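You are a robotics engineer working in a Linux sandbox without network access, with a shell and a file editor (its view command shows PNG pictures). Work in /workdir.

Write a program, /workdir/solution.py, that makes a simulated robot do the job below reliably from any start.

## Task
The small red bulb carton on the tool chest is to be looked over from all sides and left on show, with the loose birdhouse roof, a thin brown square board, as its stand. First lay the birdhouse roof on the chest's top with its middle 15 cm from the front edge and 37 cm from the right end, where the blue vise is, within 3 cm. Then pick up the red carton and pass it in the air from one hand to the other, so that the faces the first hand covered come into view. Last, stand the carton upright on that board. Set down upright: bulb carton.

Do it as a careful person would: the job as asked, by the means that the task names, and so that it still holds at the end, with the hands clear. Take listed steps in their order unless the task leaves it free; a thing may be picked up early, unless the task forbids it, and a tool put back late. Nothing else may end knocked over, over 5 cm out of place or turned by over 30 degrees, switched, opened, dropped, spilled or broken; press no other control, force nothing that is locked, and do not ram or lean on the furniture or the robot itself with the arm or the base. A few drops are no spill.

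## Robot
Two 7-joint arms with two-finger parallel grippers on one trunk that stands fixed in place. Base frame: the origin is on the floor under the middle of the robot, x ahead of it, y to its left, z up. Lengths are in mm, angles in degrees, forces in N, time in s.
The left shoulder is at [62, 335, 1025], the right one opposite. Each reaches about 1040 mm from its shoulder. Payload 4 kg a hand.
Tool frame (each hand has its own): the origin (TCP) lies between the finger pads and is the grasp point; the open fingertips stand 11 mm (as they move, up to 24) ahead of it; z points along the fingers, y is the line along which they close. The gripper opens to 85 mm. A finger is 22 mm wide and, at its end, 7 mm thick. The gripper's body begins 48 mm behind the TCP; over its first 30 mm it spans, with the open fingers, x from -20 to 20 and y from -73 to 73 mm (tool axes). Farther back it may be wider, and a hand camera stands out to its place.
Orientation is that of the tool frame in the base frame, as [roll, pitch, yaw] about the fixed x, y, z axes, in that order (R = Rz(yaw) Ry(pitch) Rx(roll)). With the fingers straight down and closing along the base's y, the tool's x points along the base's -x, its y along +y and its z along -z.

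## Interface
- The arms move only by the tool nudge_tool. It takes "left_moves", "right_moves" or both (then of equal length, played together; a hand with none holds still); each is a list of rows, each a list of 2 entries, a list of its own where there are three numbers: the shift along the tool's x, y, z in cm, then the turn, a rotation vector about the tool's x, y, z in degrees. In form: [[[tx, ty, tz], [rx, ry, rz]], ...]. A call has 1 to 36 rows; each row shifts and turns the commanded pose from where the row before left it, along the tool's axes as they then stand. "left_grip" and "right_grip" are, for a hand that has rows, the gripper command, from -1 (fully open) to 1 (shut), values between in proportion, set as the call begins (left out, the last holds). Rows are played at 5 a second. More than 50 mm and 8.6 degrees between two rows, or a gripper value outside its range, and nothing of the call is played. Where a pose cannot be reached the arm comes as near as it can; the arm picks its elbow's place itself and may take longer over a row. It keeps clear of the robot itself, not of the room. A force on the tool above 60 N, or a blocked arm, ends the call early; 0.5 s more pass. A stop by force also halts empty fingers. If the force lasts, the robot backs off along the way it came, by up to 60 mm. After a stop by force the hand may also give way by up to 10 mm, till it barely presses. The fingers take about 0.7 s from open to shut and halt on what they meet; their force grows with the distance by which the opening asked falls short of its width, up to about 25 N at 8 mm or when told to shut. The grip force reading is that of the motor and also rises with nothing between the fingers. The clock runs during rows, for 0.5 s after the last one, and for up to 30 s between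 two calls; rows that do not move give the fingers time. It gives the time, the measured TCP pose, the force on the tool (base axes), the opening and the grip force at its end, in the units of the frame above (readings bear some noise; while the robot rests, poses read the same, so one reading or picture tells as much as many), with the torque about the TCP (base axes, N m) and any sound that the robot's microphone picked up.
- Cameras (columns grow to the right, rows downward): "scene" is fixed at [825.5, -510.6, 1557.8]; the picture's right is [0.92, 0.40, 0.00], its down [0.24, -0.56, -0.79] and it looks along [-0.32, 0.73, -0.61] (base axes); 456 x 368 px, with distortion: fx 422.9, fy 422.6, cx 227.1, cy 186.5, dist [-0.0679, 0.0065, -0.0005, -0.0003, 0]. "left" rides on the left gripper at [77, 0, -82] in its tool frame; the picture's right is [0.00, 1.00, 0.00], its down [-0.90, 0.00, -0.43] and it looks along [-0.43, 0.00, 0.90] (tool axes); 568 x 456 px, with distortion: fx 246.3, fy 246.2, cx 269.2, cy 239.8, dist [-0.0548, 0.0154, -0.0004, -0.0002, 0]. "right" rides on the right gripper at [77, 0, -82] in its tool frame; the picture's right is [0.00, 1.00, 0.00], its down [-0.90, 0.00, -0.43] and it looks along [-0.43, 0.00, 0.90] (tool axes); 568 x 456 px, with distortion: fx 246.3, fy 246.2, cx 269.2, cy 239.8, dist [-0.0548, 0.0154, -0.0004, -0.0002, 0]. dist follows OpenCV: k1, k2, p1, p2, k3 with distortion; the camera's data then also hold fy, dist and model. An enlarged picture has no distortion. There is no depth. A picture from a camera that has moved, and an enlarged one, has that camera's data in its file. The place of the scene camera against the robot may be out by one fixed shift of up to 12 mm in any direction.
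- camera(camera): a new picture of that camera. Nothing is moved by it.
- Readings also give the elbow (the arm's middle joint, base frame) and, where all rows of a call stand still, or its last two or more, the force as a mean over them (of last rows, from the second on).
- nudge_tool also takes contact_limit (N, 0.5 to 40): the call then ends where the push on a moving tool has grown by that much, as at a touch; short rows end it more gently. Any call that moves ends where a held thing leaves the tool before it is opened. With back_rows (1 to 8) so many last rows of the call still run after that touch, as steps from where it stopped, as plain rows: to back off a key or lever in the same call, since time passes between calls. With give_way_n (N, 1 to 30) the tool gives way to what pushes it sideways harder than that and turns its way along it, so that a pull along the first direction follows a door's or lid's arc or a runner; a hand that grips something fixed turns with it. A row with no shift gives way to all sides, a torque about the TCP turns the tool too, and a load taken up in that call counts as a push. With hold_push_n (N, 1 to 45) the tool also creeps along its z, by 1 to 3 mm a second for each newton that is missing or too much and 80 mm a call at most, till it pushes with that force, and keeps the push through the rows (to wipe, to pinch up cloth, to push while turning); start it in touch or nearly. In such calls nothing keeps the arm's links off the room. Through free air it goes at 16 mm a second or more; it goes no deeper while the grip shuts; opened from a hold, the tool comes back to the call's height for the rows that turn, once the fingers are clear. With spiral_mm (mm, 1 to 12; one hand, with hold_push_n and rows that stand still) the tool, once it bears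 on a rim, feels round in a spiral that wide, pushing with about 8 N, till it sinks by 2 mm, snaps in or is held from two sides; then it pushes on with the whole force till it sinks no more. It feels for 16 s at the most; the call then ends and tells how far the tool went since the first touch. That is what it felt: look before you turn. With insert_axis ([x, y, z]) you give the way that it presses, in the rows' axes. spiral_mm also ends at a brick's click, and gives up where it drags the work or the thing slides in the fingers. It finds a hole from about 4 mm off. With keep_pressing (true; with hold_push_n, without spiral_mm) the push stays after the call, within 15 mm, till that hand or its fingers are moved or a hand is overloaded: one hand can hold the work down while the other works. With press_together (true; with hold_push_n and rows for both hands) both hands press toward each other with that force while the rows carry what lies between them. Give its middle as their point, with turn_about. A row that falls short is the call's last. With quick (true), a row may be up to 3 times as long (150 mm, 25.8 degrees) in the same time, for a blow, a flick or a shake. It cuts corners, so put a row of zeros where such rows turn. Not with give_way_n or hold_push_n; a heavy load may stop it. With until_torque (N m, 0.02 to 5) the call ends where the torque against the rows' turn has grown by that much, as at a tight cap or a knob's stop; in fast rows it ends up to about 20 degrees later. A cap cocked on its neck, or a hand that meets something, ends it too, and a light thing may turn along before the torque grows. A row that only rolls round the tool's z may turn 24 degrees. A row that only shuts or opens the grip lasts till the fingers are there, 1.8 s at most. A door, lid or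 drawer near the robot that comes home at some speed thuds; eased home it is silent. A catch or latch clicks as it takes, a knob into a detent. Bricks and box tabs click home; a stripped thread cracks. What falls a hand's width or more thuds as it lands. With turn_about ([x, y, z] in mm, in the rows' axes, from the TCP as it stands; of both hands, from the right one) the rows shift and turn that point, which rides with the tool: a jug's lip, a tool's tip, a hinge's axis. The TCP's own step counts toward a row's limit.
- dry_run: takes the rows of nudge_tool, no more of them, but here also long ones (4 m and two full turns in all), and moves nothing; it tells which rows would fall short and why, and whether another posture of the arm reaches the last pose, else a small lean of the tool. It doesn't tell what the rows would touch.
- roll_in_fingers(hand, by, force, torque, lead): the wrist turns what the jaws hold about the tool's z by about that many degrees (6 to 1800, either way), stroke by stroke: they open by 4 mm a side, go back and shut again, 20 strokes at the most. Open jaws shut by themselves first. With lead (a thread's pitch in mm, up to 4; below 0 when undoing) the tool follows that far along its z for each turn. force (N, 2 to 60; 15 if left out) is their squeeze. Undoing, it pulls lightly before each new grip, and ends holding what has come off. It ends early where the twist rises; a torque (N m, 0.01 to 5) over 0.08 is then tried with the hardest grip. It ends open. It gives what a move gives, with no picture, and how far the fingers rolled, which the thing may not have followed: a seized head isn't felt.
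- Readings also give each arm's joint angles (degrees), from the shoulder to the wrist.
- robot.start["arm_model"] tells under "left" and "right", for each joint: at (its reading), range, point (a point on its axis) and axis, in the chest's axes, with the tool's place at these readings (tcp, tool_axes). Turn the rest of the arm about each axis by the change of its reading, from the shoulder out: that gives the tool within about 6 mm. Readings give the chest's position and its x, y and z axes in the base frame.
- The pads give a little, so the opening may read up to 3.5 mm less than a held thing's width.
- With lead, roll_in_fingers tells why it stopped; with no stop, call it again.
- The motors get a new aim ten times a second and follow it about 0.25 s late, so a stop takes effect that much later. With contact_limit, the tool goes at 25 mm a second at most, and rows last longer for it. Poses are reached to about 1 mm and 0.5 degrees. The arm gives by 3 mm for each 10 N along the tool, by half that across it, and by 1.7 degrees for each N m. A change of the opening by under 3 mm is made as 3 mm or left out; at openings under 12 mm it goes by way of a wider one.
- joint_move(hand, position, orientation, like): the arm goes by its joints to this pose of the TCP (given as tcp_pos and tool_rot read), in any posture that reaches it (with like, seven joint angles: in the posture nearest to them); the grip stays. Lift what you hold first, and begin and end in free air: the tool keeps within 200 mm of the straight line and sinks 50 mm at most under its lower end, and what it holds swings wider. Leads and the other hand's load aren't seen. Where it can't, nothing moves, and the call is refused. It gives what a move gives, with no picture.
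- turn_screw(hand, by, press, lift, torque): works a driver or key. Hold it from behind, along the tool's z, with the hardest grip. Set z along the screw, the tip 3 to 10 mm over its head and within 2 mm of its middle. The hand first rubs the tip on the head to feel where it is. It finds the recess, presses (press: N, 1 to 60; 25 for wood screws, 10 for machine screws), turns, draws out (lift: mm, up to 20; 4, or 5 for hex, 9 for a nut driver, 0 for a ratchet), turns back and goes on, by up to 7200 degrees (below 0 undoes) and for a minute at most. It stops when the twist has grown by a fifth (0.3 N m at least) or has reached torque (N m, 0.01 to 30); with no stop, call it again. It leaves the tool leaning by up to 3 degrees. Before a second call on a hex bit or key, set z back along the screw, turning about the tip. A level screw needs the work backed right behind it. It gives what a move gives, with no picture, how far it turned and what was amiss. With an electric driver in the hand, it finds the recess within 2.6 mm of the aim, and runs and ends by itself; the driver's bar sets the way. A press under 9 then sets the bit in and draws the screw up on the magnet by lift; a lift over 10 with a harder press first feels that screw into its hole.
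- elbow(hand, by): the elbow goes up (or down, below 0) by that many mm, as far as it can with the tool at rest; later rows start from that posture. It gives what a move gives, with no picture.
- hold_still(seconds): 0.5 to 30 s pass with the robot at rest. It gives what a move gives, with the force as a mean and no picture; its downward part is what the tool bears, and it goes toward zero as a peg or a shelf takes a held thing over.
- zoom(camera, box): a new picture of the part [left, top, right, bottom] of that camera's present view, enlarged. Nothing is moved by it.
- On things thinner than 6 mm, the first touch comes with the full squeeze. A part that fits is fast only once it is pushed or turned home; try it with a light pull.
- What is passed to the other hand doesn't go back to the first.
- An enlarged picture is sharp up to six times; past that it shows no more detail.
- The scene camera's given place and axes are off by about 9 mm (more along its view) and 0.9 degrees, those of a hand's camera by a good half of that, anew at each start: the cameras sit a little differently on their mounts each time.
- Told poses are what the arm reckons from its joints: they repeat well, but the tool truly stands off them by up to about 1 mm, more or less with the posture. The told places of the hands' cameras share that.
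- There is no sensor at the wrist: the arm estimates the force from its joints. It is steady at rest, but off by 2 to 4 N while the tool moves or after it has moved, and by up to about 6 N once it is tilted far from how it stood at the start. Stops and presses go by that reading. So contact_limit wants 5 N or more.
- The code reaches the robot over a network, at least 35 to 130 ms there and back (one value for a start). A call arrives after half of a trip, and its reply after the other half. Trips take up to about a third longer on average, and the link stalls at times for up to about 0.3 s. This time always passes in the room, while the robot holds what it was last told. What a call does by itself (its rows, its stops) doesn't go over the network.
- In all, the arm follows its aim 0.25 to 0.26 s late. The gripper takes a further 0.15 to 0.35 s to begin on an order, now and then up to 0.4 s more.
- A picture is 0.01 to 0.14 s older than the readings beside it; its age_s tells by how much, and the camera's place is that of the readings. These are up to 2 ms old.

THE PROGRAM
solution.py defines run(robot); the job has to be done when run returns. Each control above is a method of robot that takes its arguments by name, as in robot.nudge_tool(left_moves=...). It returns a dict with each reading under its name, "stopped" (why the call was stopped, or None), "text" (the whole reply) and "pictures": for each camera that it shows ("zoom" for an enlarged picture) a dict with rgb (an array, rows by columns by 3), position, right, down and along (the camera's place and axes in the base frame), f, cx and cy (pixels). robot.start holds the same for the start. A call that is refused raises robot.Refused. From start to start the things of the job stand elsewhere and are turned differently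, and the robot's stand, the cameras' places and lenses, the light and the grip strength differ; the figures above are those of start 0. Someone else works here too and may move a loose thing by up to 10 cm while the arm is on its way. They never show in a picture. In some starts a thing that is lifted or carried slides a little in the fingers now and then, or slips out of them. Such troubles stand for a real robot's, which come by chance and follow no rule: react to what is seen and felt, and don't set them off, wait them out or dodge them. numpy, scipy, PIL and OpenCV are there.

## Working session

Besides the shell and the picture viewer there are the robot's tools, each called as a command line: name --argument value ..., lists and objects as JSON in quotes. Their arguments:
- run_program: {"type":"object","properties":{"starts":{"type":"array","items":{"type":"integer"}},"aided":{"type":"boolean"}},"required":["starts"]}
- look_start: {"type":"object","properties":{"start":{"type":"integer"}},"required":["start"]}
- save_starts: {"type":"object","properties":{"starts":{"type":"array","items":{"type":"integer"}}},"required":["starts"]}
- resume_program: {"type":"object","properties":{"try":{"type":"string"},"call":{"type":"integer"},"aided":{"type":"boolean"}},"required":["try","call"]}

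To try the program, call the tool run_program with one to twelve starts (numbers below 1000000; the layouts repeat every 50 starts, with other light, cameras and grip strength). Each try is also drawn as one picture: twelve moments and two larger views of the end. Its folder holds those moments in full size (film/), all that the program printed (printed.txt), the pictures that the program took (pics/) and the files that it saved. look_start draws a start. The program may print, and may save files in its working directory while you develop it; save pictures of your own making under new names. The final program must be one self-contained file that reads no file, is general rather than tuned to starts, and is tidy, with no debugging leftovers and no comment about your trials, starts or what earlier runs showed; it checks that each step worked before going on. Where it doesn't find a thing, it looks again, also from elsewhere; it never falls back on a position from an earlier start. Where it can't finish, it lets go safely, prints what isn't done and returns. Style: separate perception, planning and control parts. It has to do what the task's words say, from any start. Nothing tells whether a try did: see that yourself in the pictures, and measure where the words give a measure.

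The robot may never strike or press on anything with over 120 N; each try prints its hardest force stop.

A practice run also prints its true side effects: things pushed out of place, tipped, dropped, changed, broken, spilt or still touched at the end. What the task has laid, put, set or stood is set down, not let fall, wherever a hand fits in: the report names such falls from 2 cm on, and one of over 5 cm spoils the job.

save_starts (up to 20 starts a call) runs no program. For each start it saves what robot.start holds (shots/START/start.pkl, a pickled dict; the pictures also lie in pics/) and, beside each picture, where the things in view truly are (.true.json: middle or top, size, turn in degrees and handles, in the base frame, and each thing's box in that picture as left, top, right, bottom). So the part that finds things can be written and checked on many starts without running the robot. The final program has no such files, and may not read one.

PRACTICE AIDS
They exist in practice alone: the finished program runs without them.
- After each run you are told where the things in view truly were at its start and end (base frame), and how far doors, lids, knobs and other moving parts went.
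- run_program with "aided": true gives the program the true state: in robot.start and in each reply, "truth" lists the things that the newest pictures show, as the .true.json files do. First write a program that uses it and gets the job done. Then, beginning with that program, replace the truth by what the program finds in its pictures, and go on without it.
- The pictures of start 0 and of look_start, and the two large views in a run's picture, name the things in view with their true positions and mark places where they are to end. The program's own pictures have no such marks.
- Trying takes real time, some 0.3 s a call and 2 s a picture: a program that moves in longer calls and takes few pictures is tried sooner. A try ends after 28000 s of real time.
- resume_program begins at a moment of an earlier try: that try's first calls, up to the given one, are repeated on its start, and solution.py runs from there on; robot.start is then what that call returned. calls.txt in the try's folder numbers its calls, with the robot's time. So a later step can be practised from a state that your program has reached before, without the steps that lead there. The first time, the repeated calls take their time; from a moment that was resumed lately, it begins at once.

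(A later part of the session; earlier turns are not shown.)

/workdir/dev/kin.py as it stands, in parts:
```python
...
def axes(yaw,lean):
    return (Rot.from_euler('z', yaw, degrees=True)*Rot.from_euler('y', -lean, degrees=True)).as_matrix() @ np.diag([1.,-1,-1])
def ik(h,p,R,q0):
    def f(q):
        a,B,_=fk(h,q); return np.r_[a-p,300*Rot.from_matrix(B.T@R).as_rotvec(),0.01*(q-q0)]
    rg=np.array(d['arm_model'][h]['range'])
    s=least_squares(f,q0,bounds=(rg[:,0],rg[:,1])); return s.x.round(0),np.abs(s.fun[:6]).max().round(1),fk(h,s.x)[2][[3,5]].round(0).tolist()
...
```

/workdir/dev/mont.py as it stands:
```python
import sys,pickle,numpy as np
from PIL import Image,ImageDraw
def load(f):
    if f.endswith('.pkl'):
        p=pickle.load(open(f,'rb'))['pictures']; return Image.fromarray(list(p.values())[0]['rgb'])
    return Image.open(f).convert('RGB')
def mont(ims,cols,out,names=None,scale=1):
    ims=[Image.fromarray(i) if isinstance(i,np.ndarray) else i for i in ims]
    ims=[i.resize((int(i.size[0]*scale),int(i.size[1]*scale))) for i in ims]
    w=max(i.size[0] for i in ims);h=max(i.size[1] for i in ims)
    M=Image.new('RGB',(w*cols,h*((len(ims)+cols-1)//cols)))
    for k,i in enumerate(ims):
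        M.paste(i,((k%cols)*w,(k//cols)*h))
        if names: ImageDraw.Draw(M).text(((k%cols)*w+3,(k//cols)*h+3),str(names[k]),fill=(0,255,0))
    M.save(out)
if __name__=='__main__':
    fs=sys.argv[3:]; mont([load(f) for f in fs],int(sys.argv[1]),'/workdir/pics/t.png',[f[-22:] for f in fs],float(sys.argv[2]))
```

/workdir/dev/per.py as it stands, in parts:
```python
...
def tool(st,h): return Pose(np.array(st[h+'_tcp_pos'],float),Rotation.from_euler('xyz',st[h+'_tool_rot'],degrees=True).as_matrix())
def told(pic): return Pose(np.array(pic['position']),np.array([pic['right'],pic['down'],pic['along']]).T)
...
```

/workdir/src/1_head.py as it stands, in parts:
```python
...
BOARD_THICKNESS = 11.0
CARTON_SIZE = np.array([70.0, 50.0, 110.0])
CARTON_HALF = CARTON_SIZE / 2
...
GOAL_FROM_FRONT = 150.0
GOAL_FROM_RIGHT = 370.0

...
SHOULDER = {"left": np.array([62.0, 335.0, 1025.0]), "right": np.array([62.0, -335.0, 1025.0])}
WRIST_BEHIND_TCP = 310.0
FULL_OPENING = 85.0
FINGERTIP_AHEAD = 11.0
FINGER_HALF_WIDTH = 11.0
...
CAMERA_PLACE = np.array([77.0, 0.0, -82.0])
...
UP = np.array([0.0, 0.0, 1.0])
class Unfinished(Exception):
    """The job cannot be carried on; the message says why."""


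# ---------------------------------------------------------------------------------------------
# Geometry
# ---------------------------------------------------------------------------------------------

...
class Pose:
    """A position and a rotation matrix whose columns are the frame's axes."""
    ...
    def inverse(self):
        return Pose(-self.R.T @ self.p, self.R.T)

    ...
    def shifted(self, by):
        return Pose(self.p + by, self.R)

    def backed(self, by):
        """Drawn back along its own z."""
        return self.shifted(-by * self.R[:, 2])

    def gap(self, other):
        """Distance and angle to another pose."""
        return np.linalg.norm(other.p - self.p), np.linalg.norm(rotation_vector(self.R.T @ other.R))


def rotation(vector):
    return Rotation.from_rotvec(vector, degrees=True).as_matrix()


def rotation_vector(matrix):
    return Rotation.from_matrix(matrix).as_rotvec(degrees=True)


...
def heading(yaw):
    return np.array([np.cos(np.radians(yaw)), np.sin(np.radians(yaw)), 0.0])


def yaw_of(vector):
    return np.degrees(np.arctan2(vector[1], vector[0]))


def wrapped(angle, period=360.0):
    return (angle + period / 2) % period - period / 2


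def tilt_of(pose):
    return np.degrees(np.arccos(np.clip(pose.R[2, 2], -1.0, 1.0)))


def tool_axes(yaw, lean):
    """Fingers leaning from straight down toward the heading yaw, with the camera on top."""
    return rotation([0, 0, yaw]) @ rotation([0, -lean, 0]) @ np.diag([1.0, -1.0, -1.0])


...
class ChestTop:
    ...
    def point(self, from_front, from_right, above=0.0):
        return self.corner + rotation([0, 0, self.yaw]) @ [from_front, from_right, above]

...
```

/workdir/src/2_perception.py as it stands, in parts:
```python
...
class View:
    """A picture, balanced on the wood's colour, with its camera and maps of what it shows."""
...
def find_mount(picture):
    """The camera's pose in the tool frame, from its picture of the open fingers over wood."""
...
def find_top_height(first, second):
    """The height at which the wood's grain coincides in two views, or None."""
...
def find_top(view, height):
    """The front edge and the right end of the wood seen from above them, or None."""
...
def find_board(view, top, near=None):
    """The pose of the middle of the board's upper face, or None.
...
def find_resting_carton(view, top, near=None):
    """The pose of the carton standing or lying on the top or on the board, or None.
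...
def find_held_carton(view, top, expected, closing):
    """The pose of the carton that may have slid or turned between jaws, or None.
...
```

View /workdir/runs/006_start1/film.png

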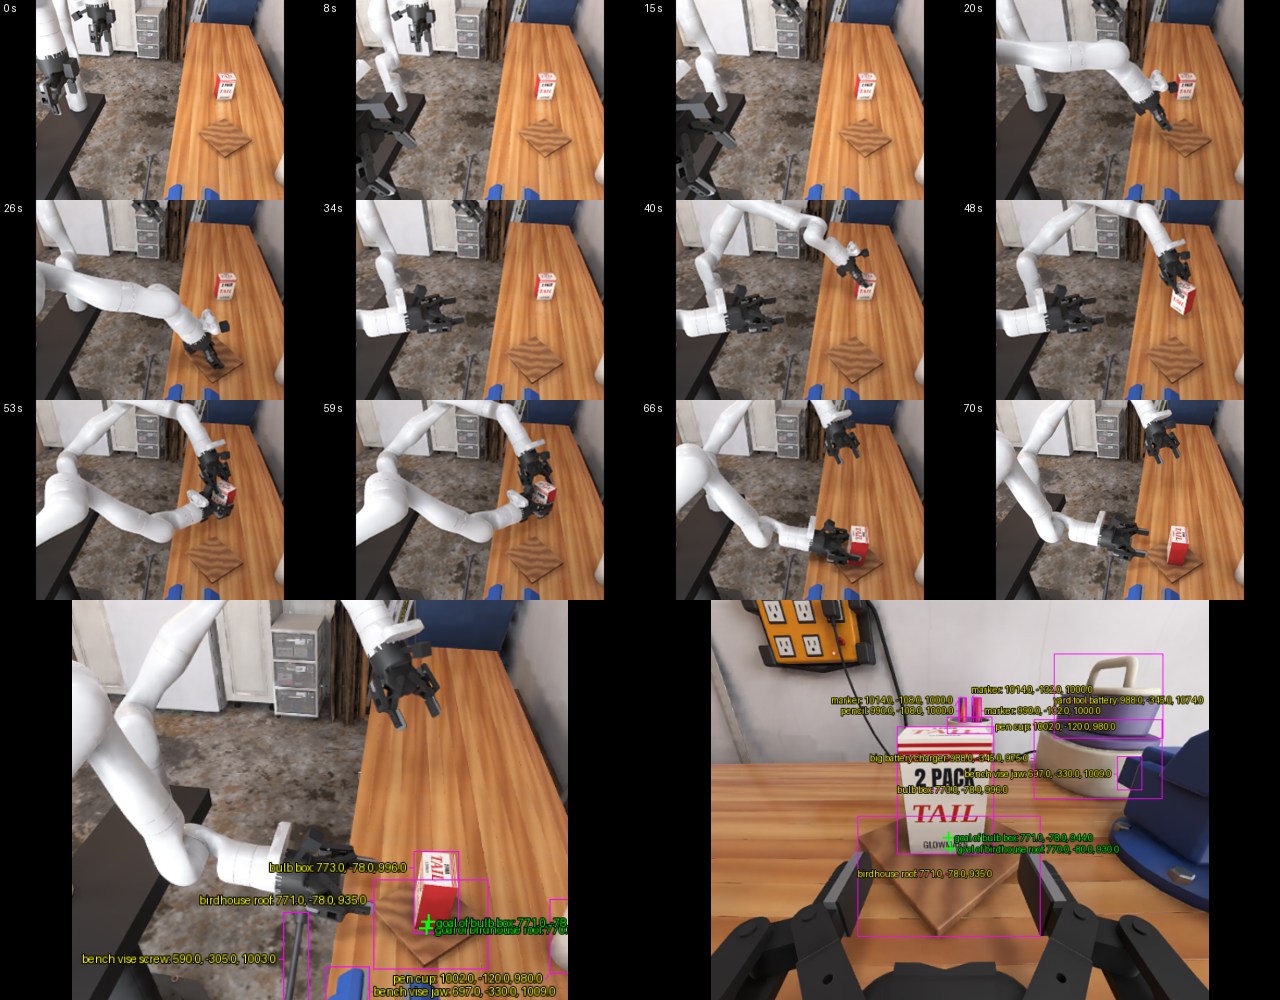

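```bash
cd /workdir; cat > dev/t_q.py <<'EOF'
from per import *
import json
for s in range(30):
    d=pickle.load(open(f'shots/{s}/start.pkl','rb'))
    out=[]
    for h in('left','right'):
        m=tool(d,h).inverse()@told(d['pictures'][h]); out.append(np.round(m.gap(NOMINAL_MOUNT),2))
    T={}
    for f in glob.glob(f'shots/{s}/pics/*.true.json'):
        j=json.load(open(f)); j=j if isinstance(j,list) else j.get('things',j)
        for t in j: T[t['name']]=t
    b,c,v=(np.array(T[n]['centre']) if n in T else np.full(3,np.nan) for n in('birdhouse roof','bulb box','bench vise jaw'))
    g=v+[73,250,0]
    print(s,'mount gap',out[0],out[1],'board-goal',(b-g)[:2],'carton-board',(c-b)[:2],round(np.linalg.norm((c-b)[:2])),'carton from front',c[0]-(g[0]-150), sorted(set(T)-{'birdhouse roof','bulb box'}) if s==0 else '')
EOF
python3 dev/t_q.py 2>&1 | cut -c1-220
```

```text
0 mount gap [0.7 0.1] [1.5 0.1] board-goal [ 81. 105.] carton-board [-91. 457.] 466 carton from front 140.0 ['bench vise jaw', 'bench vise screw', 'tool chest top']
1 mount gap [0.8 0.1] [1.6 0.1] board-goal [ 44. 108.] carton-board [  8. 261.] 261 carton from front 202.0 
2 mount gap [0.6 0.1] [1.7 0.1] board-goal [-14. 249.] carton-board [245. 300.] 387 carton from front 381.0 
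3 mount gap [0.8 0.1] [1.2 0.1] board-goal [64. 94.] carton-board [114. 578.] 589 carton from front 328.0 
4 mount gap [0.5 0.1] [1.4 0. ] board-goal [ 14. 229.] carton-board [ 55. 317.] 322 carton from front 219.0 
5 mount gap [0.8 0. ] [1.4 0. ] board-goal [ 32. 247.] carton-board [-112.  226.] 252 carton from front 70.0 
6 mount gap [0.8 0.1] [1.3 0.1] board-goal [-84.  36.] carton-board [177. 408.] 445 carton from front 243.0 
7 mount gap [0.9 0. ] [1.2 0. ] board-goal [91. 97.] carton-board [-74. 256.] 266 carton from front 167.0 
8 mount gap [0.9 0.1] [0.9 0.2] board-goal [ 9. 83.] carton-board [-92. 438.] 448 carton from front 67.0 
9 mount gap [0.8 0.1] [1.1 0.1] board-goal [ 55. 166.] carton-board [-41. 358.] 360 carton from front 164.0 
10 mount gap [1.  0.1] [1.7 0.1] board-goal [ 32. 198.] carton-board [104. 279.] 298 carton from front 286.0 
11 mount gap [0.9 0.1] [1.  0.1] board-goal [-12. 237.] carton-board [ 45. 291.] 294 carton from front 183.0 
12 mount gap [0.7 0.1] [1.1 0.1] board-goal [ 86. -28.] carton-board [-72. 505.] 510 carton from front 164.0 
13 mount gap [0.6 0.2] [1.5 0.1] board-goal [-69.  17.] carton-board [111. 458.] 471 carton from front 192.0 
14 mount gap [0.7 0.1] [2.1 0.1] board-goal [ -3. 100.] carton-board [-28. 338.] 339 carton from front 119.0 
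15 mount gap [0.9 0.1] [1.7 0.1] board-goal [ 71. 259.] carton-board [ 51. 291.] 295 carton from front 272.0 
16 mount gap [0.7 0.1] [1.8 0.1] board-goal [-30. 108.] carton-board [180. 246.] 305 carton from front 300.0 
17 mount gap [0.7 0.1] [1.5 0.1] board-goal [-49.  77.] carton-board [301. 412.] 510 carton from front 402.0 
18 mount gap [0.8 0.1] [1.7 0.1] board-goal [74. 46.] carton-board [-69. 284.] 292 carton from front 155.0 
19 mount gap [0.9 0.1] [1.5 0.1] board-goal [ 85. 162.] carton-board [ 61. 226.] 234 carton from front 296.0 
20 mount gap [0.6 0.1] [1.3 0.1] board-goal [-35.  74.] carton-board [-35. 490.] 491 carton from front 80.0 
21 mount gap [0.7 0.1] [1.7 0.1] board-goal [-64. 142.] carton-board [177. 320.] 366 carton from front 263.0 
22 mount gap [0.9 0.1] [1.8 0.1] board-goal [ -6. 165.] carton-board [-33. 243.] 245 carton from front 111.0 
23 mount gap [0.6 0.1] [1.2 0.1] board-goal [-55. 123.] carton-board [187. 203.] 276 carton from front 282.0 
24 mount gap [0.7 0.1] [1.6 0.1] board-goal [-12.  89.] carton-board [-20. 420.] 420 carton from front 118.0 
25 mount gap [0.7 0.1] [1.5 0.1] board-goal [ 40. 232.] carton-board [ 91. 188.] 209 carton from front 281.0 
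26 mount gap [0.7 0.1] [2.  0.1] board-goal [ 61. 234.] carton-board [  0. 279.] 279 carton from front 211.0 
27 mount gap [5.1 0.2] [1.8 0.1] board-goal [66. 27.] carton-board [-165.  278.] 323 carton from front 51.0 
28 mount gap [0.6 0.1] [1.3 0.1] board-goal [-20. 184.] carton-board [167. 237.] 290 carton from front 297.0 
29 mount gap [1.  0.1] [1.6 0. ] board-goal [-85.  21.] carton-board [ 85. 333.] 344 carton from front 150.0 
```

```bash
cd /workdir; cat > /tmp/ik.py <<'EOF'
import sys; sys.path.insert(0,'/workdir/dev')
from kin import *
print(d['arm_model']['right']['range'])
q0=np.array([0,10,0,90,0,40,0.])
for h,p,y,l in [('right',[650,-80,1230],15,55),('right',[550,-80,1230],15,55),('right',[580,-380,1210],0,25),('left',[650,380,1230],0,55),('left',[520,380,1230],0,45),('right',[560,-140,1130],20,65),('right',[610,-90,1130],20,65),('right',[510,-190,1130],20,65),('right',[510,-190,1130],20,75),('right',[510,-190,1170],20,85)]:
    print(h,p,y,l,*ik(h,np.array(p),axes(y,l),q0))
print(min(min(pickle.load(open(f'/workdir/shots/{s}/start.pkl','rb'))[h+'_tcp_pos'][2] for h in('left','right')) for s in range(30)))
EOF
python3 /tmp/ik.py; cat runs/006_start1/calls.txt | head -12 | cut -c1-200
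```

```text
[[-175.0, 175.0], [-126.0, 126.0], [-175.0, 175.0], [2.0, 145.0], [-175.0, 175.0], [-117.0, 117.0], [-175.0, 175.0]]
right [650, -80, 1230] 15 55 [ 26.  11.  -2.  85.  21.  32. -26.] 0.0 [[133.0, -300.0, 1438.0], [405.0, -146.0, 1408.0]]
right [550, -80, 1230] 15 55 [ 18.  -0. -19.  97.  32.  34. -40.] 0.0 [[58.0, -337.0, 1446.0], [305.0, -146.0, 1408.0]]
right [580, -380, 1210] 0 25 [-6. 11.  2. 69. -4. 75.  8.] 0.0 [[141.0, -344.0, 1438.0], [449.0, -380.0, 1491.0]]
left [650, 380, 1230] 0 55 [ -8.   4.   1.  93. -15.  29.  18.] 0.0 [[87.0, 339.0, 1445.0], [396.0, 380.0, 1408.0]]
left [520, 380, 1230] 0 45 [ -1. -10.   9.  98.  -8.  47.  13.] 0.0 [[-10.0, 334.0, 1440.0], [301.0, 380.0, 1449.0]]
right [560, -140, 1130] 20 65 [ 10.   0. -11. 126.  -7. -11.   6.] 0.0 [[62.0, -335.0, 1446.0], [297.0, -236.0, 1261.0]]
right [610, -90, 1130] 20 65 [ 34.   8.   9. 117. -24. -11.  20.] 0.0 [[115.0, -299.0, 1441.0], [347.0, -186.0, 1261.0]]
right [510, -190, 1130] 20 65 [ 29. -10.  13. 134.  18. -10. -14.] 0.0 [[2.0, -368.0, 1440.0], [247.0, -286.0, 1261.0]]
right [510, -190, 1130] 20 75 [  8.  -5.  -4. 143.  14. -34. -10.] 0.0 [[25.0, -341.0, 1444.0], [229.0, -292.0, 1210.0]]
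right [510, -190, 1170] 20 85 [-30.  -4. -38. 145.  16. -48. -12.] 0.1 [[28.0, -319.0, 1444.0], [220.0, -296.0, 1197.0]]
1136.5
1 7.6 s joint_move
2 15.2 s joint_move
3 15.2 s camera
4 15.2 s camera
5 18.4 s nudge_tool
6 18.4 s camera
7 20.3 s nudge_tool
8 20.4 s camera
9 21.5 s nudge_tool
10 23.5 s nudge_tool
11 25.6 s nudge_tool
12 27.1 s nudge_tool
```

```bash
cd /workdir; cat > src/3_planning.py <<'EOF'
# ---------------------------------------------------------------------------------------------
# Planning
# ---------------------------------------------------------------------------------------------

WRIST_REACH = 705.0
CARRY_HEIGHT = 45.0
BITE = 22.0
LEVEL_LEAN = 85.0
HIGH_GRIP, LOW_GRIP = 37.0, -15.0

# Joint angles with the wrist bent down, for work from above, and bent up, for level fingers.
HIGH_POSTURE = [0, 0, 0, 90, 0, 50, 0]
LOW_POSTURE = [25, 10, 0, 125, 0, -40, 0]


@dataclass
class Grasp:
    """A tool pose at the carton, and the carton's axis along which the jaws close."""
    tool: Pose
    closing: int

    @property
    def width(self):
        return CARTON_SIZE[self.closing]


def bearing(side, point):
    return yaw_of(point - SHOULDER[side])


def leaning(side, point, yaw, least):
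    """The tool at a point, leaning just enough to bring the wrist within the arm's reach."""
    for lean in np.arange(least, LEVEL_LEAN + 1, 5):
        pose = Pose(point, tool_axes(yaw, lean))
        if np.linalg.norm(pose.backed(WRIST_BEHIND_TCP).p - SHOULDER[side]) < WRIST_REACH:
            break
    return pose


def first_lookouts(side):
    """Poses well above the chest, with the fingers in front of its top in the camera's view."""
    y = {"left": 380.0, "right": -80.0}[side]
    places = [np.array([650.0 + ahead, y + aside, 1230.0])
              for ahead, aside in ((0, 0), (0, 130), (80, -100), (-60, 60), (120, 100))]
    return [leaning(side, place, 0.6 * bearing(side, place), 55) for place in places]


def corner_lookouts():
    """Poses from which the right camera looks straight down near the top's front right corner."""
    return [Pose(np.array([x, y, 1220.0]), tool_axes(0, 25))
            for x, y in ((560, -380), (640, -450), (500, -480), (600, -280), (560, -580))]


def sweep_lookouts(side, top):
    """Poses from which a hand's camera covers its share of the top, the likeliest part first."""
    lanes = {"left": (830, 600, 1050), "right": (450, 650, 300)}[side]
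    places = [top.point(from_front, lane, 300) for from_front in (-20, 110) for lane in lanes]
    return [leaning(side, place, 0.5 * bearing(side, place), 40) for place in places]


def board_lookout(board, height=100.0):
    yaw = 0.7 * bearing("right", board.p)
    return Pose(board.p - 90 * heading(yaw) + height * UP, board_press(board).R)


def board_press(board):
    """The right tool's pose at which its open fingertips rest on the middle of the board."""
    axes = leaning("right", board.p + 35 * UP, 0.7 * bearing("right", board.p), 35).R
    return Pose(board.p + axes @ [FINGER_HALF_WIDTH, 0, -FINGERTIP_AHEAD], axes)


def board_goal(top):
    return top.point(GOAL_FROM_FRONT, GOAL_FROM_RIGHT, BOARD_THICKNESS)


def waiting_pose(top):
    """Where the right hand waits for the carton, with the board in its view."""
    return Pose(board_goal(top) + [-110, -40, 190], tool_axes(20, 75))


def is_upright(carton):
    return tilt_of(carton) < 30


def side_grasp(carton, yaw, lean, height):
    """The grasp that comes at the carton's side nearest to yaw, this far above its middle."""
    own_yaw = wrapped(yaw - yaw_of(carton.R[:, 0]))
    quarters = round(own_yaw / 90)
    closing = 1 - quarters % 2
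    inset = CARTON_HALF[1 - closing] - BITE
    local = Pose(height * UP - inset * heading(90 * quarters), tool_axes(90 * quarters, lean))
    return Grasp(carton @ local, closing)


def pick_grasp(side, carton):
    """The left hand takes the standing carton near its top, the right one level at its middle."""
    carton = Pose(carton.p, rotation([0, 0, yaw_of(carton.R[:, 0])]))
    yaw = bearing(side, carton.p)
    if side == "right":
        return side_grasp(carton, yaw, LEVEL_LEAN, 5.0)
    for lean in range(45, 81, 5):
        grasp = side_grasp(carton, yaw, lean, HIGH_GRIP)
        wrist = grasp.tool.backed(WRIST_BEHIND_TCP).p + CARRY_HEIGHT * UP
        if np.linalg.norm(wrist - SHOULDER[side]) < WRIST_REACH:
            break
    return grasp


def carrying_pose(carton_in_hand, place, yaw):
    """The tool pose, heading about along yaw, that has the held carton upright at a place."""
    upright = Pose(place, np.eye(3)) @ carton_in_hand.inverse()
    turn = 90 * round(yaw_of(upright.R[:, 1]) / 90 + 1)
    return Pose(place, rotation([0, 0, yaw - turn])) @ carton_in_hand.inverse()


def meeting_place(top):
    """Where the carton's middle is as it changes hands: over the free top, left of the board."""
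    return top.point(GOAL_FROM_FRONT + 30, GOAL_FROM_RIGHT + 220, CARRY_HEIGHT + CARTON_HALF[2])


def giving_pose(top, carton_in_hand):
    return carrying_pose(carton_in_hand, meeting_place(top), -45)


def taking_grasp(carton):
    """The right hand takes the two faces that the left leaves free, and lower down."""
    return side_grasp(carton, 45, LEVEL_LEAN, LOW_GRIP)


def standing_pose(carton_in_hand, base):
    """The right tool's pose that has the carton's bottom at base; the wrist stays off the top."""
    middle = base + CARTON_HALF[2] * UP
    pose = carrying_pose(carton_in_hand, middle, 0)
    rise = np.degrees(np.arcsin(pose.R[2, 2])) + 90 - LEVEL_LEAN - 2
    if rise > 0:
        axes = rotation([0, rise, 0]) @ pose.R
        pose = Pose(middle - axes @ carton_in_hand.p, axes)
    return pose


def clearance(carton, height):
    """How far the carton's lowest corner is above a level."""
    return carton.p[2] - np.abs(carton.R[2]) @ CARTON_HALF - height
EOF
cat > src/4_control.py <<'EOF'
# ---------------------------------------------------------------------------------------------
# Control
# ---------------------------------------------------------------------------------------------

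SQUEEZE = 5.5
TOUCH_FORCE = 6.0
SLIDING_PUSH = 8.0
MOST_ROWS = 36
STILL_ROW = [[0, 0, 0], [0, 0, 0]]


def rows_between(start, end, step, turn):
    """Rows for a straight way, each of at most step mm and turn degrees."""
    spin = rotation_vector(start.R.T @ end.R)
    distance, angle = start.gap(end)
    count = int(max(distance / step, angle / turn)) + 1
    shift = (end.p - start.p) / count
    return [[(shift @ start.R @ rotation(spin * i / count) / 10).tolist(), (spin / count).tolist()]
            for i in range(count)]


class Hand:
    """One arm with its gripper and its camera. Both hands share the newest readings."""

    def __init__(self, robot, side, readings):
        self.robot, self.side, self.readings = robot, side, readings
        self.mount = NOMINAL_MOUNT
        self.closing = None
        self.carton_in_hand = None

    @property
    def pose(self):
        axes = Rotation.from_euler("xyz", self.readings[self.side + "_tool_rot"], degrees=True)
        return Pose(np.array(self.readings[self.side + "_tcp_pos"], float), axes.as_matrix())

    @property
    def opening(self):
        return self.readings[self.side + "_opening"]

    @property
    def holding(self):
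        return self.closing is not None and -4.0 < self.opening - CARTON_SIZE[self.closing] < 6.0

    @property
    def carton(self):
        return self.pose @ self.carton_in_hand

    def _play(self, rows, **options):
        """Play rows; returns whether they were cut short."""
        for first in range(0, len(rows), MOST_ROWS):
            moves = {self.side + "_moves": rows[first:first + MOST_ROWS]}
            self.readings.update(self.robot.nudge_tool(**moves, **options))
            if self.readings["stopped"]:
                return True
        return False

    def check_hold(self):
        if self.closing is not None and not self.holding:
            raise Setback(f"the carton is not in the {self.side} hand")

    def swing(self, target, posture):
        """Go to a pose in free air by the joints, into the posture nearest to the one given."""
        angles = Rotation.from_matrix(target.R).as_euler("xyz", degrees=True)
        self.readings.update(self.robot.joint_move(hand=self.side, position=target.p.tolist(),
                                                   orientation=angles.tolist(), like=posture))
        if self.readings["stopped"]:
            raise Unfinished(f"the {self.side} arm was stopped: {self.readings['stopped']}")

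    def move(self, target, step=45.0, turn=8.0):
        """Go straight through free air, as near to the target as the arm can."""
        stopped = self._play(rows_between(self.pose, target, step, turn))
        self.check_hold()
        if stopped:
            raise Setback(f"the {self.side} arm was stopped: {self.readings['stopped']}")

    def carry(self, target):
        self.move(target, step=25.0, turn=6.0)
        self.check_at(target)

    def reach_in(self, target):
        """Go the last stretch to a grasp slowly, ready to stop at a touch."""
        self._play(rows_between(self.pose, target, 10.0, 3.0), contact_limit=2 * TOUCH_FORCE)
        self.check_at(target)

    def check_at(self, target):
        distance, angle = self.pose.gap(target)
        if distance > 6 or angle > 3:
            raise Setback(f"the {self.side} hand fell short of its place")

    def feel_down(self, height):
        """Lower the tool till it meets something, which is expected at this TCP height.

        A stop higher up may be the force reading's drift; it counts once it repeats.
        """
        target = self.pose.shifted((height - 12 - self.pose.p[2]) * UP)
        last_stop = np.inf
        for _ in range(4):
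            stopped = self._play(rows_between(self.pose, target, 3.0, 3.0), contact_limit=TOUCH_FORCE)
            self.check_hold()
            reached = self.pose.p[2]
            if not stopped or reached < height + 3 or last_stop - reached < 2:
                return stopped
            last_stop = reached
        return False

    def slide(self, by):
        """Press down with the fingertips and move along the level."""
        self._play(rows_between(self.pose, self.pose.shifted(by), 12.0, 3.0),
                   hold_push_n=SLIDING_PUSH, insert_axis=(-UP @ self.pose.R).tolist())

    def set_opening(self, opening):
        self._play([STILL_ROW] * 4, **{self.side + "_grip": 1 - 2 * opening / FULL_OPENING})

    def close_on(self, carton, closing):
        """Close in on the carton's faces, then squeeze just enough to carry it."""
        self.set_opening(CARTON_SIZE[closing] + 4)
        self.set_opening(CARTON_SIZE[closing] - SQUEEZE)
        self.closing, self.carton_in_hand = closing, self.pose.inverse() @ carton
        self.check_hold()

    def release(self):
        self.closing = self.carton_in_hand = None
        for _ in range(3):
            if self.opening < FULL_OPENING - 1.5:
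                self.set_opening(FULL_OPENING)

    def picture(self):
        self.readings.update(self.robot.hold_still(seconds=0.5))
        return self.robot.camera(camera=self.side)["pictures"][self.side]

    def view_of(self, picture):
        axes = np.column_stack([picture["right"], picture["down"], picture["along"]])
        told = Pose(np.array(picture["position"], float), axes)
        return View(picture, told @ NOMINAL_MOUNT.inverse() @ self.mount)

    def look(self):
        return self.view_of(self.picture())
EOF
cat > src/5_job.py <<'EOF'
# ---------------------------------------------------------------------------------------------
# The job
# ---------------------------------------------------------------------------------------------

ATTEMPTS = 6
BOARD_AIM = 6.0
BOARD_ALLOWANCE = 14.0


class Job:
    """The steps of the job, each checked by sight or touch and tried again after a setback."""

    def __init__(self, robot):
        readings = dict(robot.start)
        self.left, self.right = Hand(robot, "left", readings), Hand(robot, "right", readings)
        self.top = None
        self.board = None

    def attempt(self, step):
        for _ in range(ATTEMPTS):
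            try:
                return step()
            except Setback as setback:
                print(f"Trying again, as {setback}.")
                self.clear_hands()
        raise Unfinished("it went wrong too often")

    def search(self, hand, lookouts, find, name):
        """Look from one pose after the other until find returns something."""
        for lookout in lookouts:
            hand.move(lookout)
            found = find(hand.look())
            if found is not None:
                return found
        raise Unfinished(f"{name} was not found")

    def clear_hands(self):
        """Set down what is held, open the hands and draw them back from the work."""
        for hand in (self.right, self.left):
            if hand.holding:
                hand.feel_down(hand.pose.p[2] - clearance(hand.carton, self.top.height))
            hand.release()
            if self.top is not None and hand.pose.p[2] < self.top.height + 180:
                self.withdraw(hand)

    def withdraw(self, hand):
        hand.move(hand.pose.backed(80), step=20.0)
        hand.move(hand.pose.shifted(max(self.top.height + 200 - hand.pose.p[2], 0) * UP))

    # Getting to know the place

    def survey(self):
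        for hand in (self.left, self.right):
            hand.release()
            hand.swing(first_lookouts(hand.side)[0], HIGH_POSTURE)
            self.calibrate(hand)
        height = self.search(self.right, first_lookouts("right"), self.height_of_top, "the chest's top")
        self.top = self.search(self.right, corner_lookouts(), lambda view: find_top(view, height),
                               "the corner of the chest's top")

    def calibrate(self, hand):
        for lookout in first_lookouts(hand.side):
            hand.move(lookout)
            mount = find_mount(hand.picture())
            if mount is not None:
                hand.mount = mount
                return

    def height_of_top(self, view):
        self.right.move(self.right.pose.shifted([-110.0, 0.0, 0.0]))
        return find_top_height(view, self.right.look())

    # The board

    def locate_board(self):
        """Find the board, and confirm its place from close above it."""
        hand, board = self.right, self.board
        for _ in range(ATTEMPTS):
            if board is None:
                board = self.search(hand, sweep_lookouts("right", self.top),
                                    lambda view: find_board(view, self.top), "the birdhouse roof")
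            hand.move(board_lookout(board))
            expected, board = board, find_board(hand.look(), self.top)
            if board is not None and expected.gap(board)[0] < 25:
                self.board = board
                return
        raise Unfinished("the birdhouse roof was not seen from close by")

    def lay_board(self):
        """The board is too wide for the jaws, so the fingertips slide it to its place."""
        hand = self.right
        for _ in range(ATTEMPTS):
            self.locate_board()
            way = board_goal(self.top) - self.board.p
            if np.linalg.norm(way[:2]) < BOARD_AIM:
                return
            press = board_press(self.board)
            hand.move(press.shifted(20 * UP))
            if hand.feel_down(press.p[2]):
                hand.slide(way * [1, 1, 0])
                self.board = self.board.shifted(way)
            hand.move(hand.pose.shifted(40 * UP))
        raise Unfinished("the birdhouse roof does not stay in its place")

    # The carton

    def locate_carton(self, hand):
        return self.search(hand, sweep_lookouts(hand.side, self.top),
                           lambda view: find_resting_carton(view, self.top), "the carton")

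    def see_resting_carton(self, hand):
        carton = find_resting_carton(hand.look(), self.top)
        if carton is None or not is_upright(carton):
            raise Setback("the carton no longer stands where it was seen")
        return carton

    def see_held_carton(self, holder):
        """The right camera shows how the carton sits in either hand."""
        view = self.right.look()
        holder.check_hold()
        carton = find_held_carton(view, self.top, holder.carton, holder.closing)
        if carton is None:
            raise Setback(f"the carton is not seen in the {holder.side} hand")
        holder.carton_in_hand = holder.pose.inverse() @ carton
        return carton

    def pick_up(self, hand):
        carton = self.locate_carton(hand)
        if not is_upright(carton):
            raise Unfinished("the carton lies on its side")
        for _ in range(ATTEMPTS):
            hand.move(pick_grasp(hand.side, carton).tool.backed(90).shifted(70 * UP))
            expected, carton = carton, self.see_resting_carton(hand)
            if expected.gap(carton)[0] < 20:
                break
        grasp = pick_grasp(hand.side, carton)
        hand.move(grasp.tool.backed(90).shifted(30 * UP))
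        hand.move(grasp.tool.backed(60))
        expected, carton = carton, self.see_resting_carton(hand)
        if expected.gap(carton)[0] > 12:
            raise Setback("the carton has been moved")
        grasp = pick_grasp(hand.side, carton)
        hand.move(grasp.tool.backed(55))
        hand.reach_in(grasp.tool)
        hand.close_on(carton, grasp.closing)
        hand.carry(grasp.tool.shifted(CARRY_HEIGHT * UP))

    def pass_carton(self):
        left, right = self.left, self.right
        right.swing(waiting_pose(self.top), LOW_POSTURE)
        self.pick_up(left)
        left.carry(giving_pose(self.top, left.carton_in_hand))
        right.move(taking_grasp(left.carton).tool.backed(130))
        self.see_held_carton(left)
        left.carry(giving_pose(self.top, left.carton_in_hand))
        right.move(taking_grasp(left.carton).tool.backed(60))
        carton = self.see_held_carton(left)
        grasp = taking_grasp(carton)
        right.move(grasp.tool.backed(55))
        right.reach_in(grasp.tool)
        left.check_hold()
        right.close_on(carton, grasp.closing)
        left.release()
        left.move(left.pose.backed(120), step=20.0)

    def stand_carton(self):
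        hand = self.right
        if not hand.holding:
            self.pick_up(hand)
        self.see_held_carton(hand)
        hand.carry(standing_pose(hand.carton_in_hand, self.board.p + 34 * UP))
        self.see_held_carton(hand)
        hand.carry(standing_pose(hand.carton_in_hand, self.board.p + 15 * UP))
        if not hand.feel_down(hand.pose.p[2] - clearance(hand.carton, self.board.p[2])):
            raise Setback("the carton did not meet the birdhouse roof")
        hand.release()
        hand.move(hand.pose.backed(100), step=20.0)
        carton = self.see_resting_carton(hand)
        if np.linalg.norm((carton.p - self.board.p)[:2]) > 25:
            raise Setback("the carton does not stand on the birdhouse roof")
        hand.move(waiting_pose(self.top))


def run(robot):
    job = Job(robot)
    steps = [("finding the chest's top", job.survey),
             ("laying the birdhouse roof in its place", job.lay_board),
             ("passing the carton from hand to hand", job.pass_carton),
             ("standing the carton on the birdhouse roof", job.stand_carton)]
    try:
        while steps:
            job.attempt(steps[0][1])
            steps.pop(0)
        print("Done: the carton stands on the birdhouse roof.")
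    except (Unfinished, Setback, robot.Refused) as reason:
        print(f"Stopped: {reason}. Not done: {'; '.join(name for name, _ in steps)}.")
        job.clear_hands()
EOF
python3 - <<'EOF'
p='/workdir/src/1_head.py'
s=open(p).read()
s=s.replace('''    """The job cannot be carried on; the message says why."""
''','''    """The job cannot be carried on; the message says why."""


class Setback(Exception):
    """A step went wrong and can be tried again; the message says how."""
''')
s=s.replace("GOAL_FROM_RIGHT = 370.0","GOAL_FROM_RIGHT = 380.0")
open(p,'w').write(s)
EOF
cat > src/9_dev.py <<'EOF'
# ---- dev only ----
import time as _time, pickle as _pickle, traceback as _tb
DEBUG = {}
np.set_printoptions(precision=1, suppress=True, linewidth=200)
_log = open('log.txt', 'w')
_S = {'truth': {}, 'n': 0, 't': 0}
def LOG(*a):
    print(f"[{_S['n']:3d} {_S['t']:6.1f}]", *a, file=_log, flush=True)
class _Proxy:
    def __init__(s, r):
        s._r = r; s.start = r.start; s.Refused = r.Refused; s._note(r.start)
    def _note(s, rep):
        for t in rep.get('truth', []) or []:
            old = _S['truth'].get(t['name'])
            _S['truth'][t['name']] = t
            if t['name'] in ('bulb box', 'birdhouse roof') and (old is None or old['centre'] != t['centre'] or old['tilt'] != t['tilt']):
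                LOG('   TRUTH', t['name'], t['centre'], t['yaw'], t['tilt'])
    def __getattr__(s, name):
        def call(**k):
            _S['n'] += 1
            try: rep = getattr(s._r, name)(**k)
            except s.Refused as e:
                LOG(name, 'REFUSED', e); raise
            _S['t'] = rep.get('t', _S['t'])
            h = k.get('hand') or ('left' if 'left_moves' in k else 'right' if 'right_moves' in k else None)
            if h:
                o = {a: (round(b, 2) if isinstance(b, float) else b) for a, b in k.items() if a in ('contact_limit', 'hold_push_n', h + '_grip')}
                R = Rotation.from_euler('xyz', rep[h + '_tool_rot'], degrees=True).as_matrix()
                LOG(name[:5], h[0], len(k.get(h + '_moves', [])), o or '', np.array(rep[h + '_tcp_pos']), 'yaw %.0f lean %.0f' % (yaw_of(R[:, 1]) + 90, np.degrees(np.arccos(-R[2, 2]))),
                    'op', rep[h + '_opening'], rep[h + '_grasp_force'], 'F', np.array(rep[h + '_wrist_force']), 'j', np.round(rep[h + '_joint angles']).astype(int),
                    ('STOP ' + rep['stopped'][:75]) if rep['stopped'] else '', 'OUT-OF-REACH' if 'out of reach' in rep['text'] else '', 'THUD' if 'thud' in rep['text'] else '')
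            s._note(rep)
            return rep
        return call
def _err(res, name):
    t = _S['truth'].get(name)
    if t is None or res is None: return ''
    c = np.array(t['centre'], float) + ([0, 0, 6] if name == 'birdhouse roof' else 0)
    return f"err {res.p - c} yaw {wrapped(yaw_of(res.R[:, 0]) - t['yaw'], 90):.1f} tilt {tilt_of(res):.1f}/{t['tilt']}"
def _wrap(name, show):
    f = globals()[name]
    def g(*a, **k):
        t0 = _time.process_time(); DEBUG.clear(); res = f(*a, **k)
        _pickle.dump((name, [({'pic': x._pic, 'p': x.camera.p, 'R': x.camera.R} if isinstance(x, View) else {'pose': (x.p, x.R)} if isinstance(x, Pose) else {'top': (x.corner, x.yaw)} if isinstance(x, ChestTop) else x) for x in a], dict(_S['truth'])), open(f"c{_S['n']:03d}_{name}.pkl", 'wb'))
        LOG('  >', name, 'None' if res is None else show(res), {a: round(float(b), 2) for a, b in DEBUG.items() if a != 'fits'}, '%.1fs' % (_time.process_time() - t0))
        return res
    globals()[name] = g
_vi = View.__init__
def _vinit(s, picture, camera):
    s._pic = picture; _vi(s, picture, camera)
View.__init__ = _vinit
def _toperr(top):
    v = _S['truth'].get('bench vise jaw')
    return f"{top.corner} yaw {top.yaw:.2f} goal {board_goal(top)}" + (f" vs mark {board_goal(top)[:2] - np.array(v['centre'][:2]) - [73, 250]}" if v else '')
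_wrap('find_mount', lambda m: f"{m.p - CAMERA_PLACE} {rotation_vector(NOMINAL_MOUNT.R.T @ m.R)}")
_wrap('find_top_height', lambda h: round(h, 1))
_wrap('find_top', _toperr)
_wrap('find_board', lambda b: f"{b.p} {_err(b, 'birdhouse roof')}")
_wrap('find_resting_carton', lambda b: f"{b.p} {_err(b, 'bulb box')}")
_wrap('find_held_carton', lambda b: f"{b.p} {_err(b, 'bulb box')}")
_print = print
def print(*a, **k):
    if 'file' not in k: LOG('PRINT', *a)
    _print(*a, **k)
_run = run
def run(robot):
    try: _run(_Proxy(robot))
    except Exception:
        LOG(_tb.format_exc()); raise
EOF
cat > dev/build.sh <<'EOF'
#!/bin/bash
# dev/build.sh [dev] : joins src parts into solution.py
cd /workdir
python3 - "$1" <<'PY'
import sys,glob,re
parts=[open(f).read().strip('\n') for f in sorted(glob.glob('src/[1-5]_*.py'))]
s='\n\n\n'.join(parts)+'\n'
if sys.argv[1].startswith('dev'):
    s+='\n\n'+open('src/9_dev.py').read()
    if sys.argv[1]!='dev': s+='\n\n'+open('src/'+sys.argv[1]+'.py').read()
else: s=''.join(l for l in s.splitlines(True) if 'DEBUG' not in l)
open('solution.py','w').write(s); compile(s,'solution.py','exec'); print(len(s.splitlines()),'lines')
PY
EOF
chmod +x dev/build.sh; dev/build.sh dev
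```

```text
1147 lines
```

run_program --starts '[1]' --aided true

```text
start 1: the program ran to its end; ended at 111 s after 73 calls; force stops 0; side effects: none; picture: runs/009_start1/film.png
truly, at the start (base frame, mm): birdhouse roof middle [814.0, 28.0, 935.0], turned 42.0 degrees; tool chest top top [855.0, 530.0, 930.0], turned -90.0 degrees; bulb box middle [822.0, 289.0, 985.0], turned 12.0 degrees; bench vise screw middle [590.0, -305.0, 1003.0], turned to 3780.0 degrees (shut 0.0, open 7200.0); bench vise jaw middle [697.0, -330.0, 1009.0], slid to 42.0 (shut 0.0, open 80.0)
truly, at the end (base frame, mm): birdhouse roof middle [747.0, -83.0, 935.0], turned 42.0 degrees; tool chest top top [855.0, 530.0, 930.0], turned -90.0 degrees; bulb box middle [749.0, -86.0, 996.0], turned -87.0 degrees; bench vise screw middle [590.0, -305.0, 1003.0], turned to 3780.0 degrees (shut 0.0, open 7200.0); bench vise jaw middle [697.0, -330.0, 1009.0], slid to 42.0 (shut 0.0, open 80.0); marker middle [990.0, -132.0, 1000.0], turned -58.0 degrees; pencil middle [990.0, -108.0, 1000.0], turned -33.0 degrees; pen cup middle [1002.0, -120.0, 980.0], turned 0.0 degrees; marker middle [1014.0, -132.0, 1000.0], turned -46.0 degrees; marker middle [1014.0, -108.0, 1000.0], turned -87.0 degrees; top wide chest drawer middle [803.0, 403.0, 810.0], slid to 0.0 (shut 0.0, open 340.0); yard tool battery middle [988.0, -345.0, 1074.0], turned 0.0 degrees; big battery charger middle [988.0, -345.0, 975.0], turned 0.0 degrees
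truly, parts that move: bench vise screw turns from 0 (shut) to 7200 (open) degrees: 3780 at the start, 3780 to 3780 on the way, 3780 at the end; bench vise jaw slides from 0 (shut) to 80 (open) mm: 42 at the start, 42 to 42 on the way, 42 at the end; tool chest key turns from 0 (shut) to 90 (open) degrees: -0 at the start, -0 to -0 on the way, -0 at the end; top wide chest drawer slides from 0 (shut) to 340 (open) mm: 0 at the start, 0 to 0 on the way, 0 at the end; fourth wide chest drawer slides from 0 (shut) to 340 (open) mm: 0 at the start, 0 to 0 on the way, 0 at the end; power station switch turns from 0 (shut) to 50 (open) degrees: 50 at the start, 50 to 50 on the way, 50 at the end
Done: the carton stands on the birdhouse roof.
```

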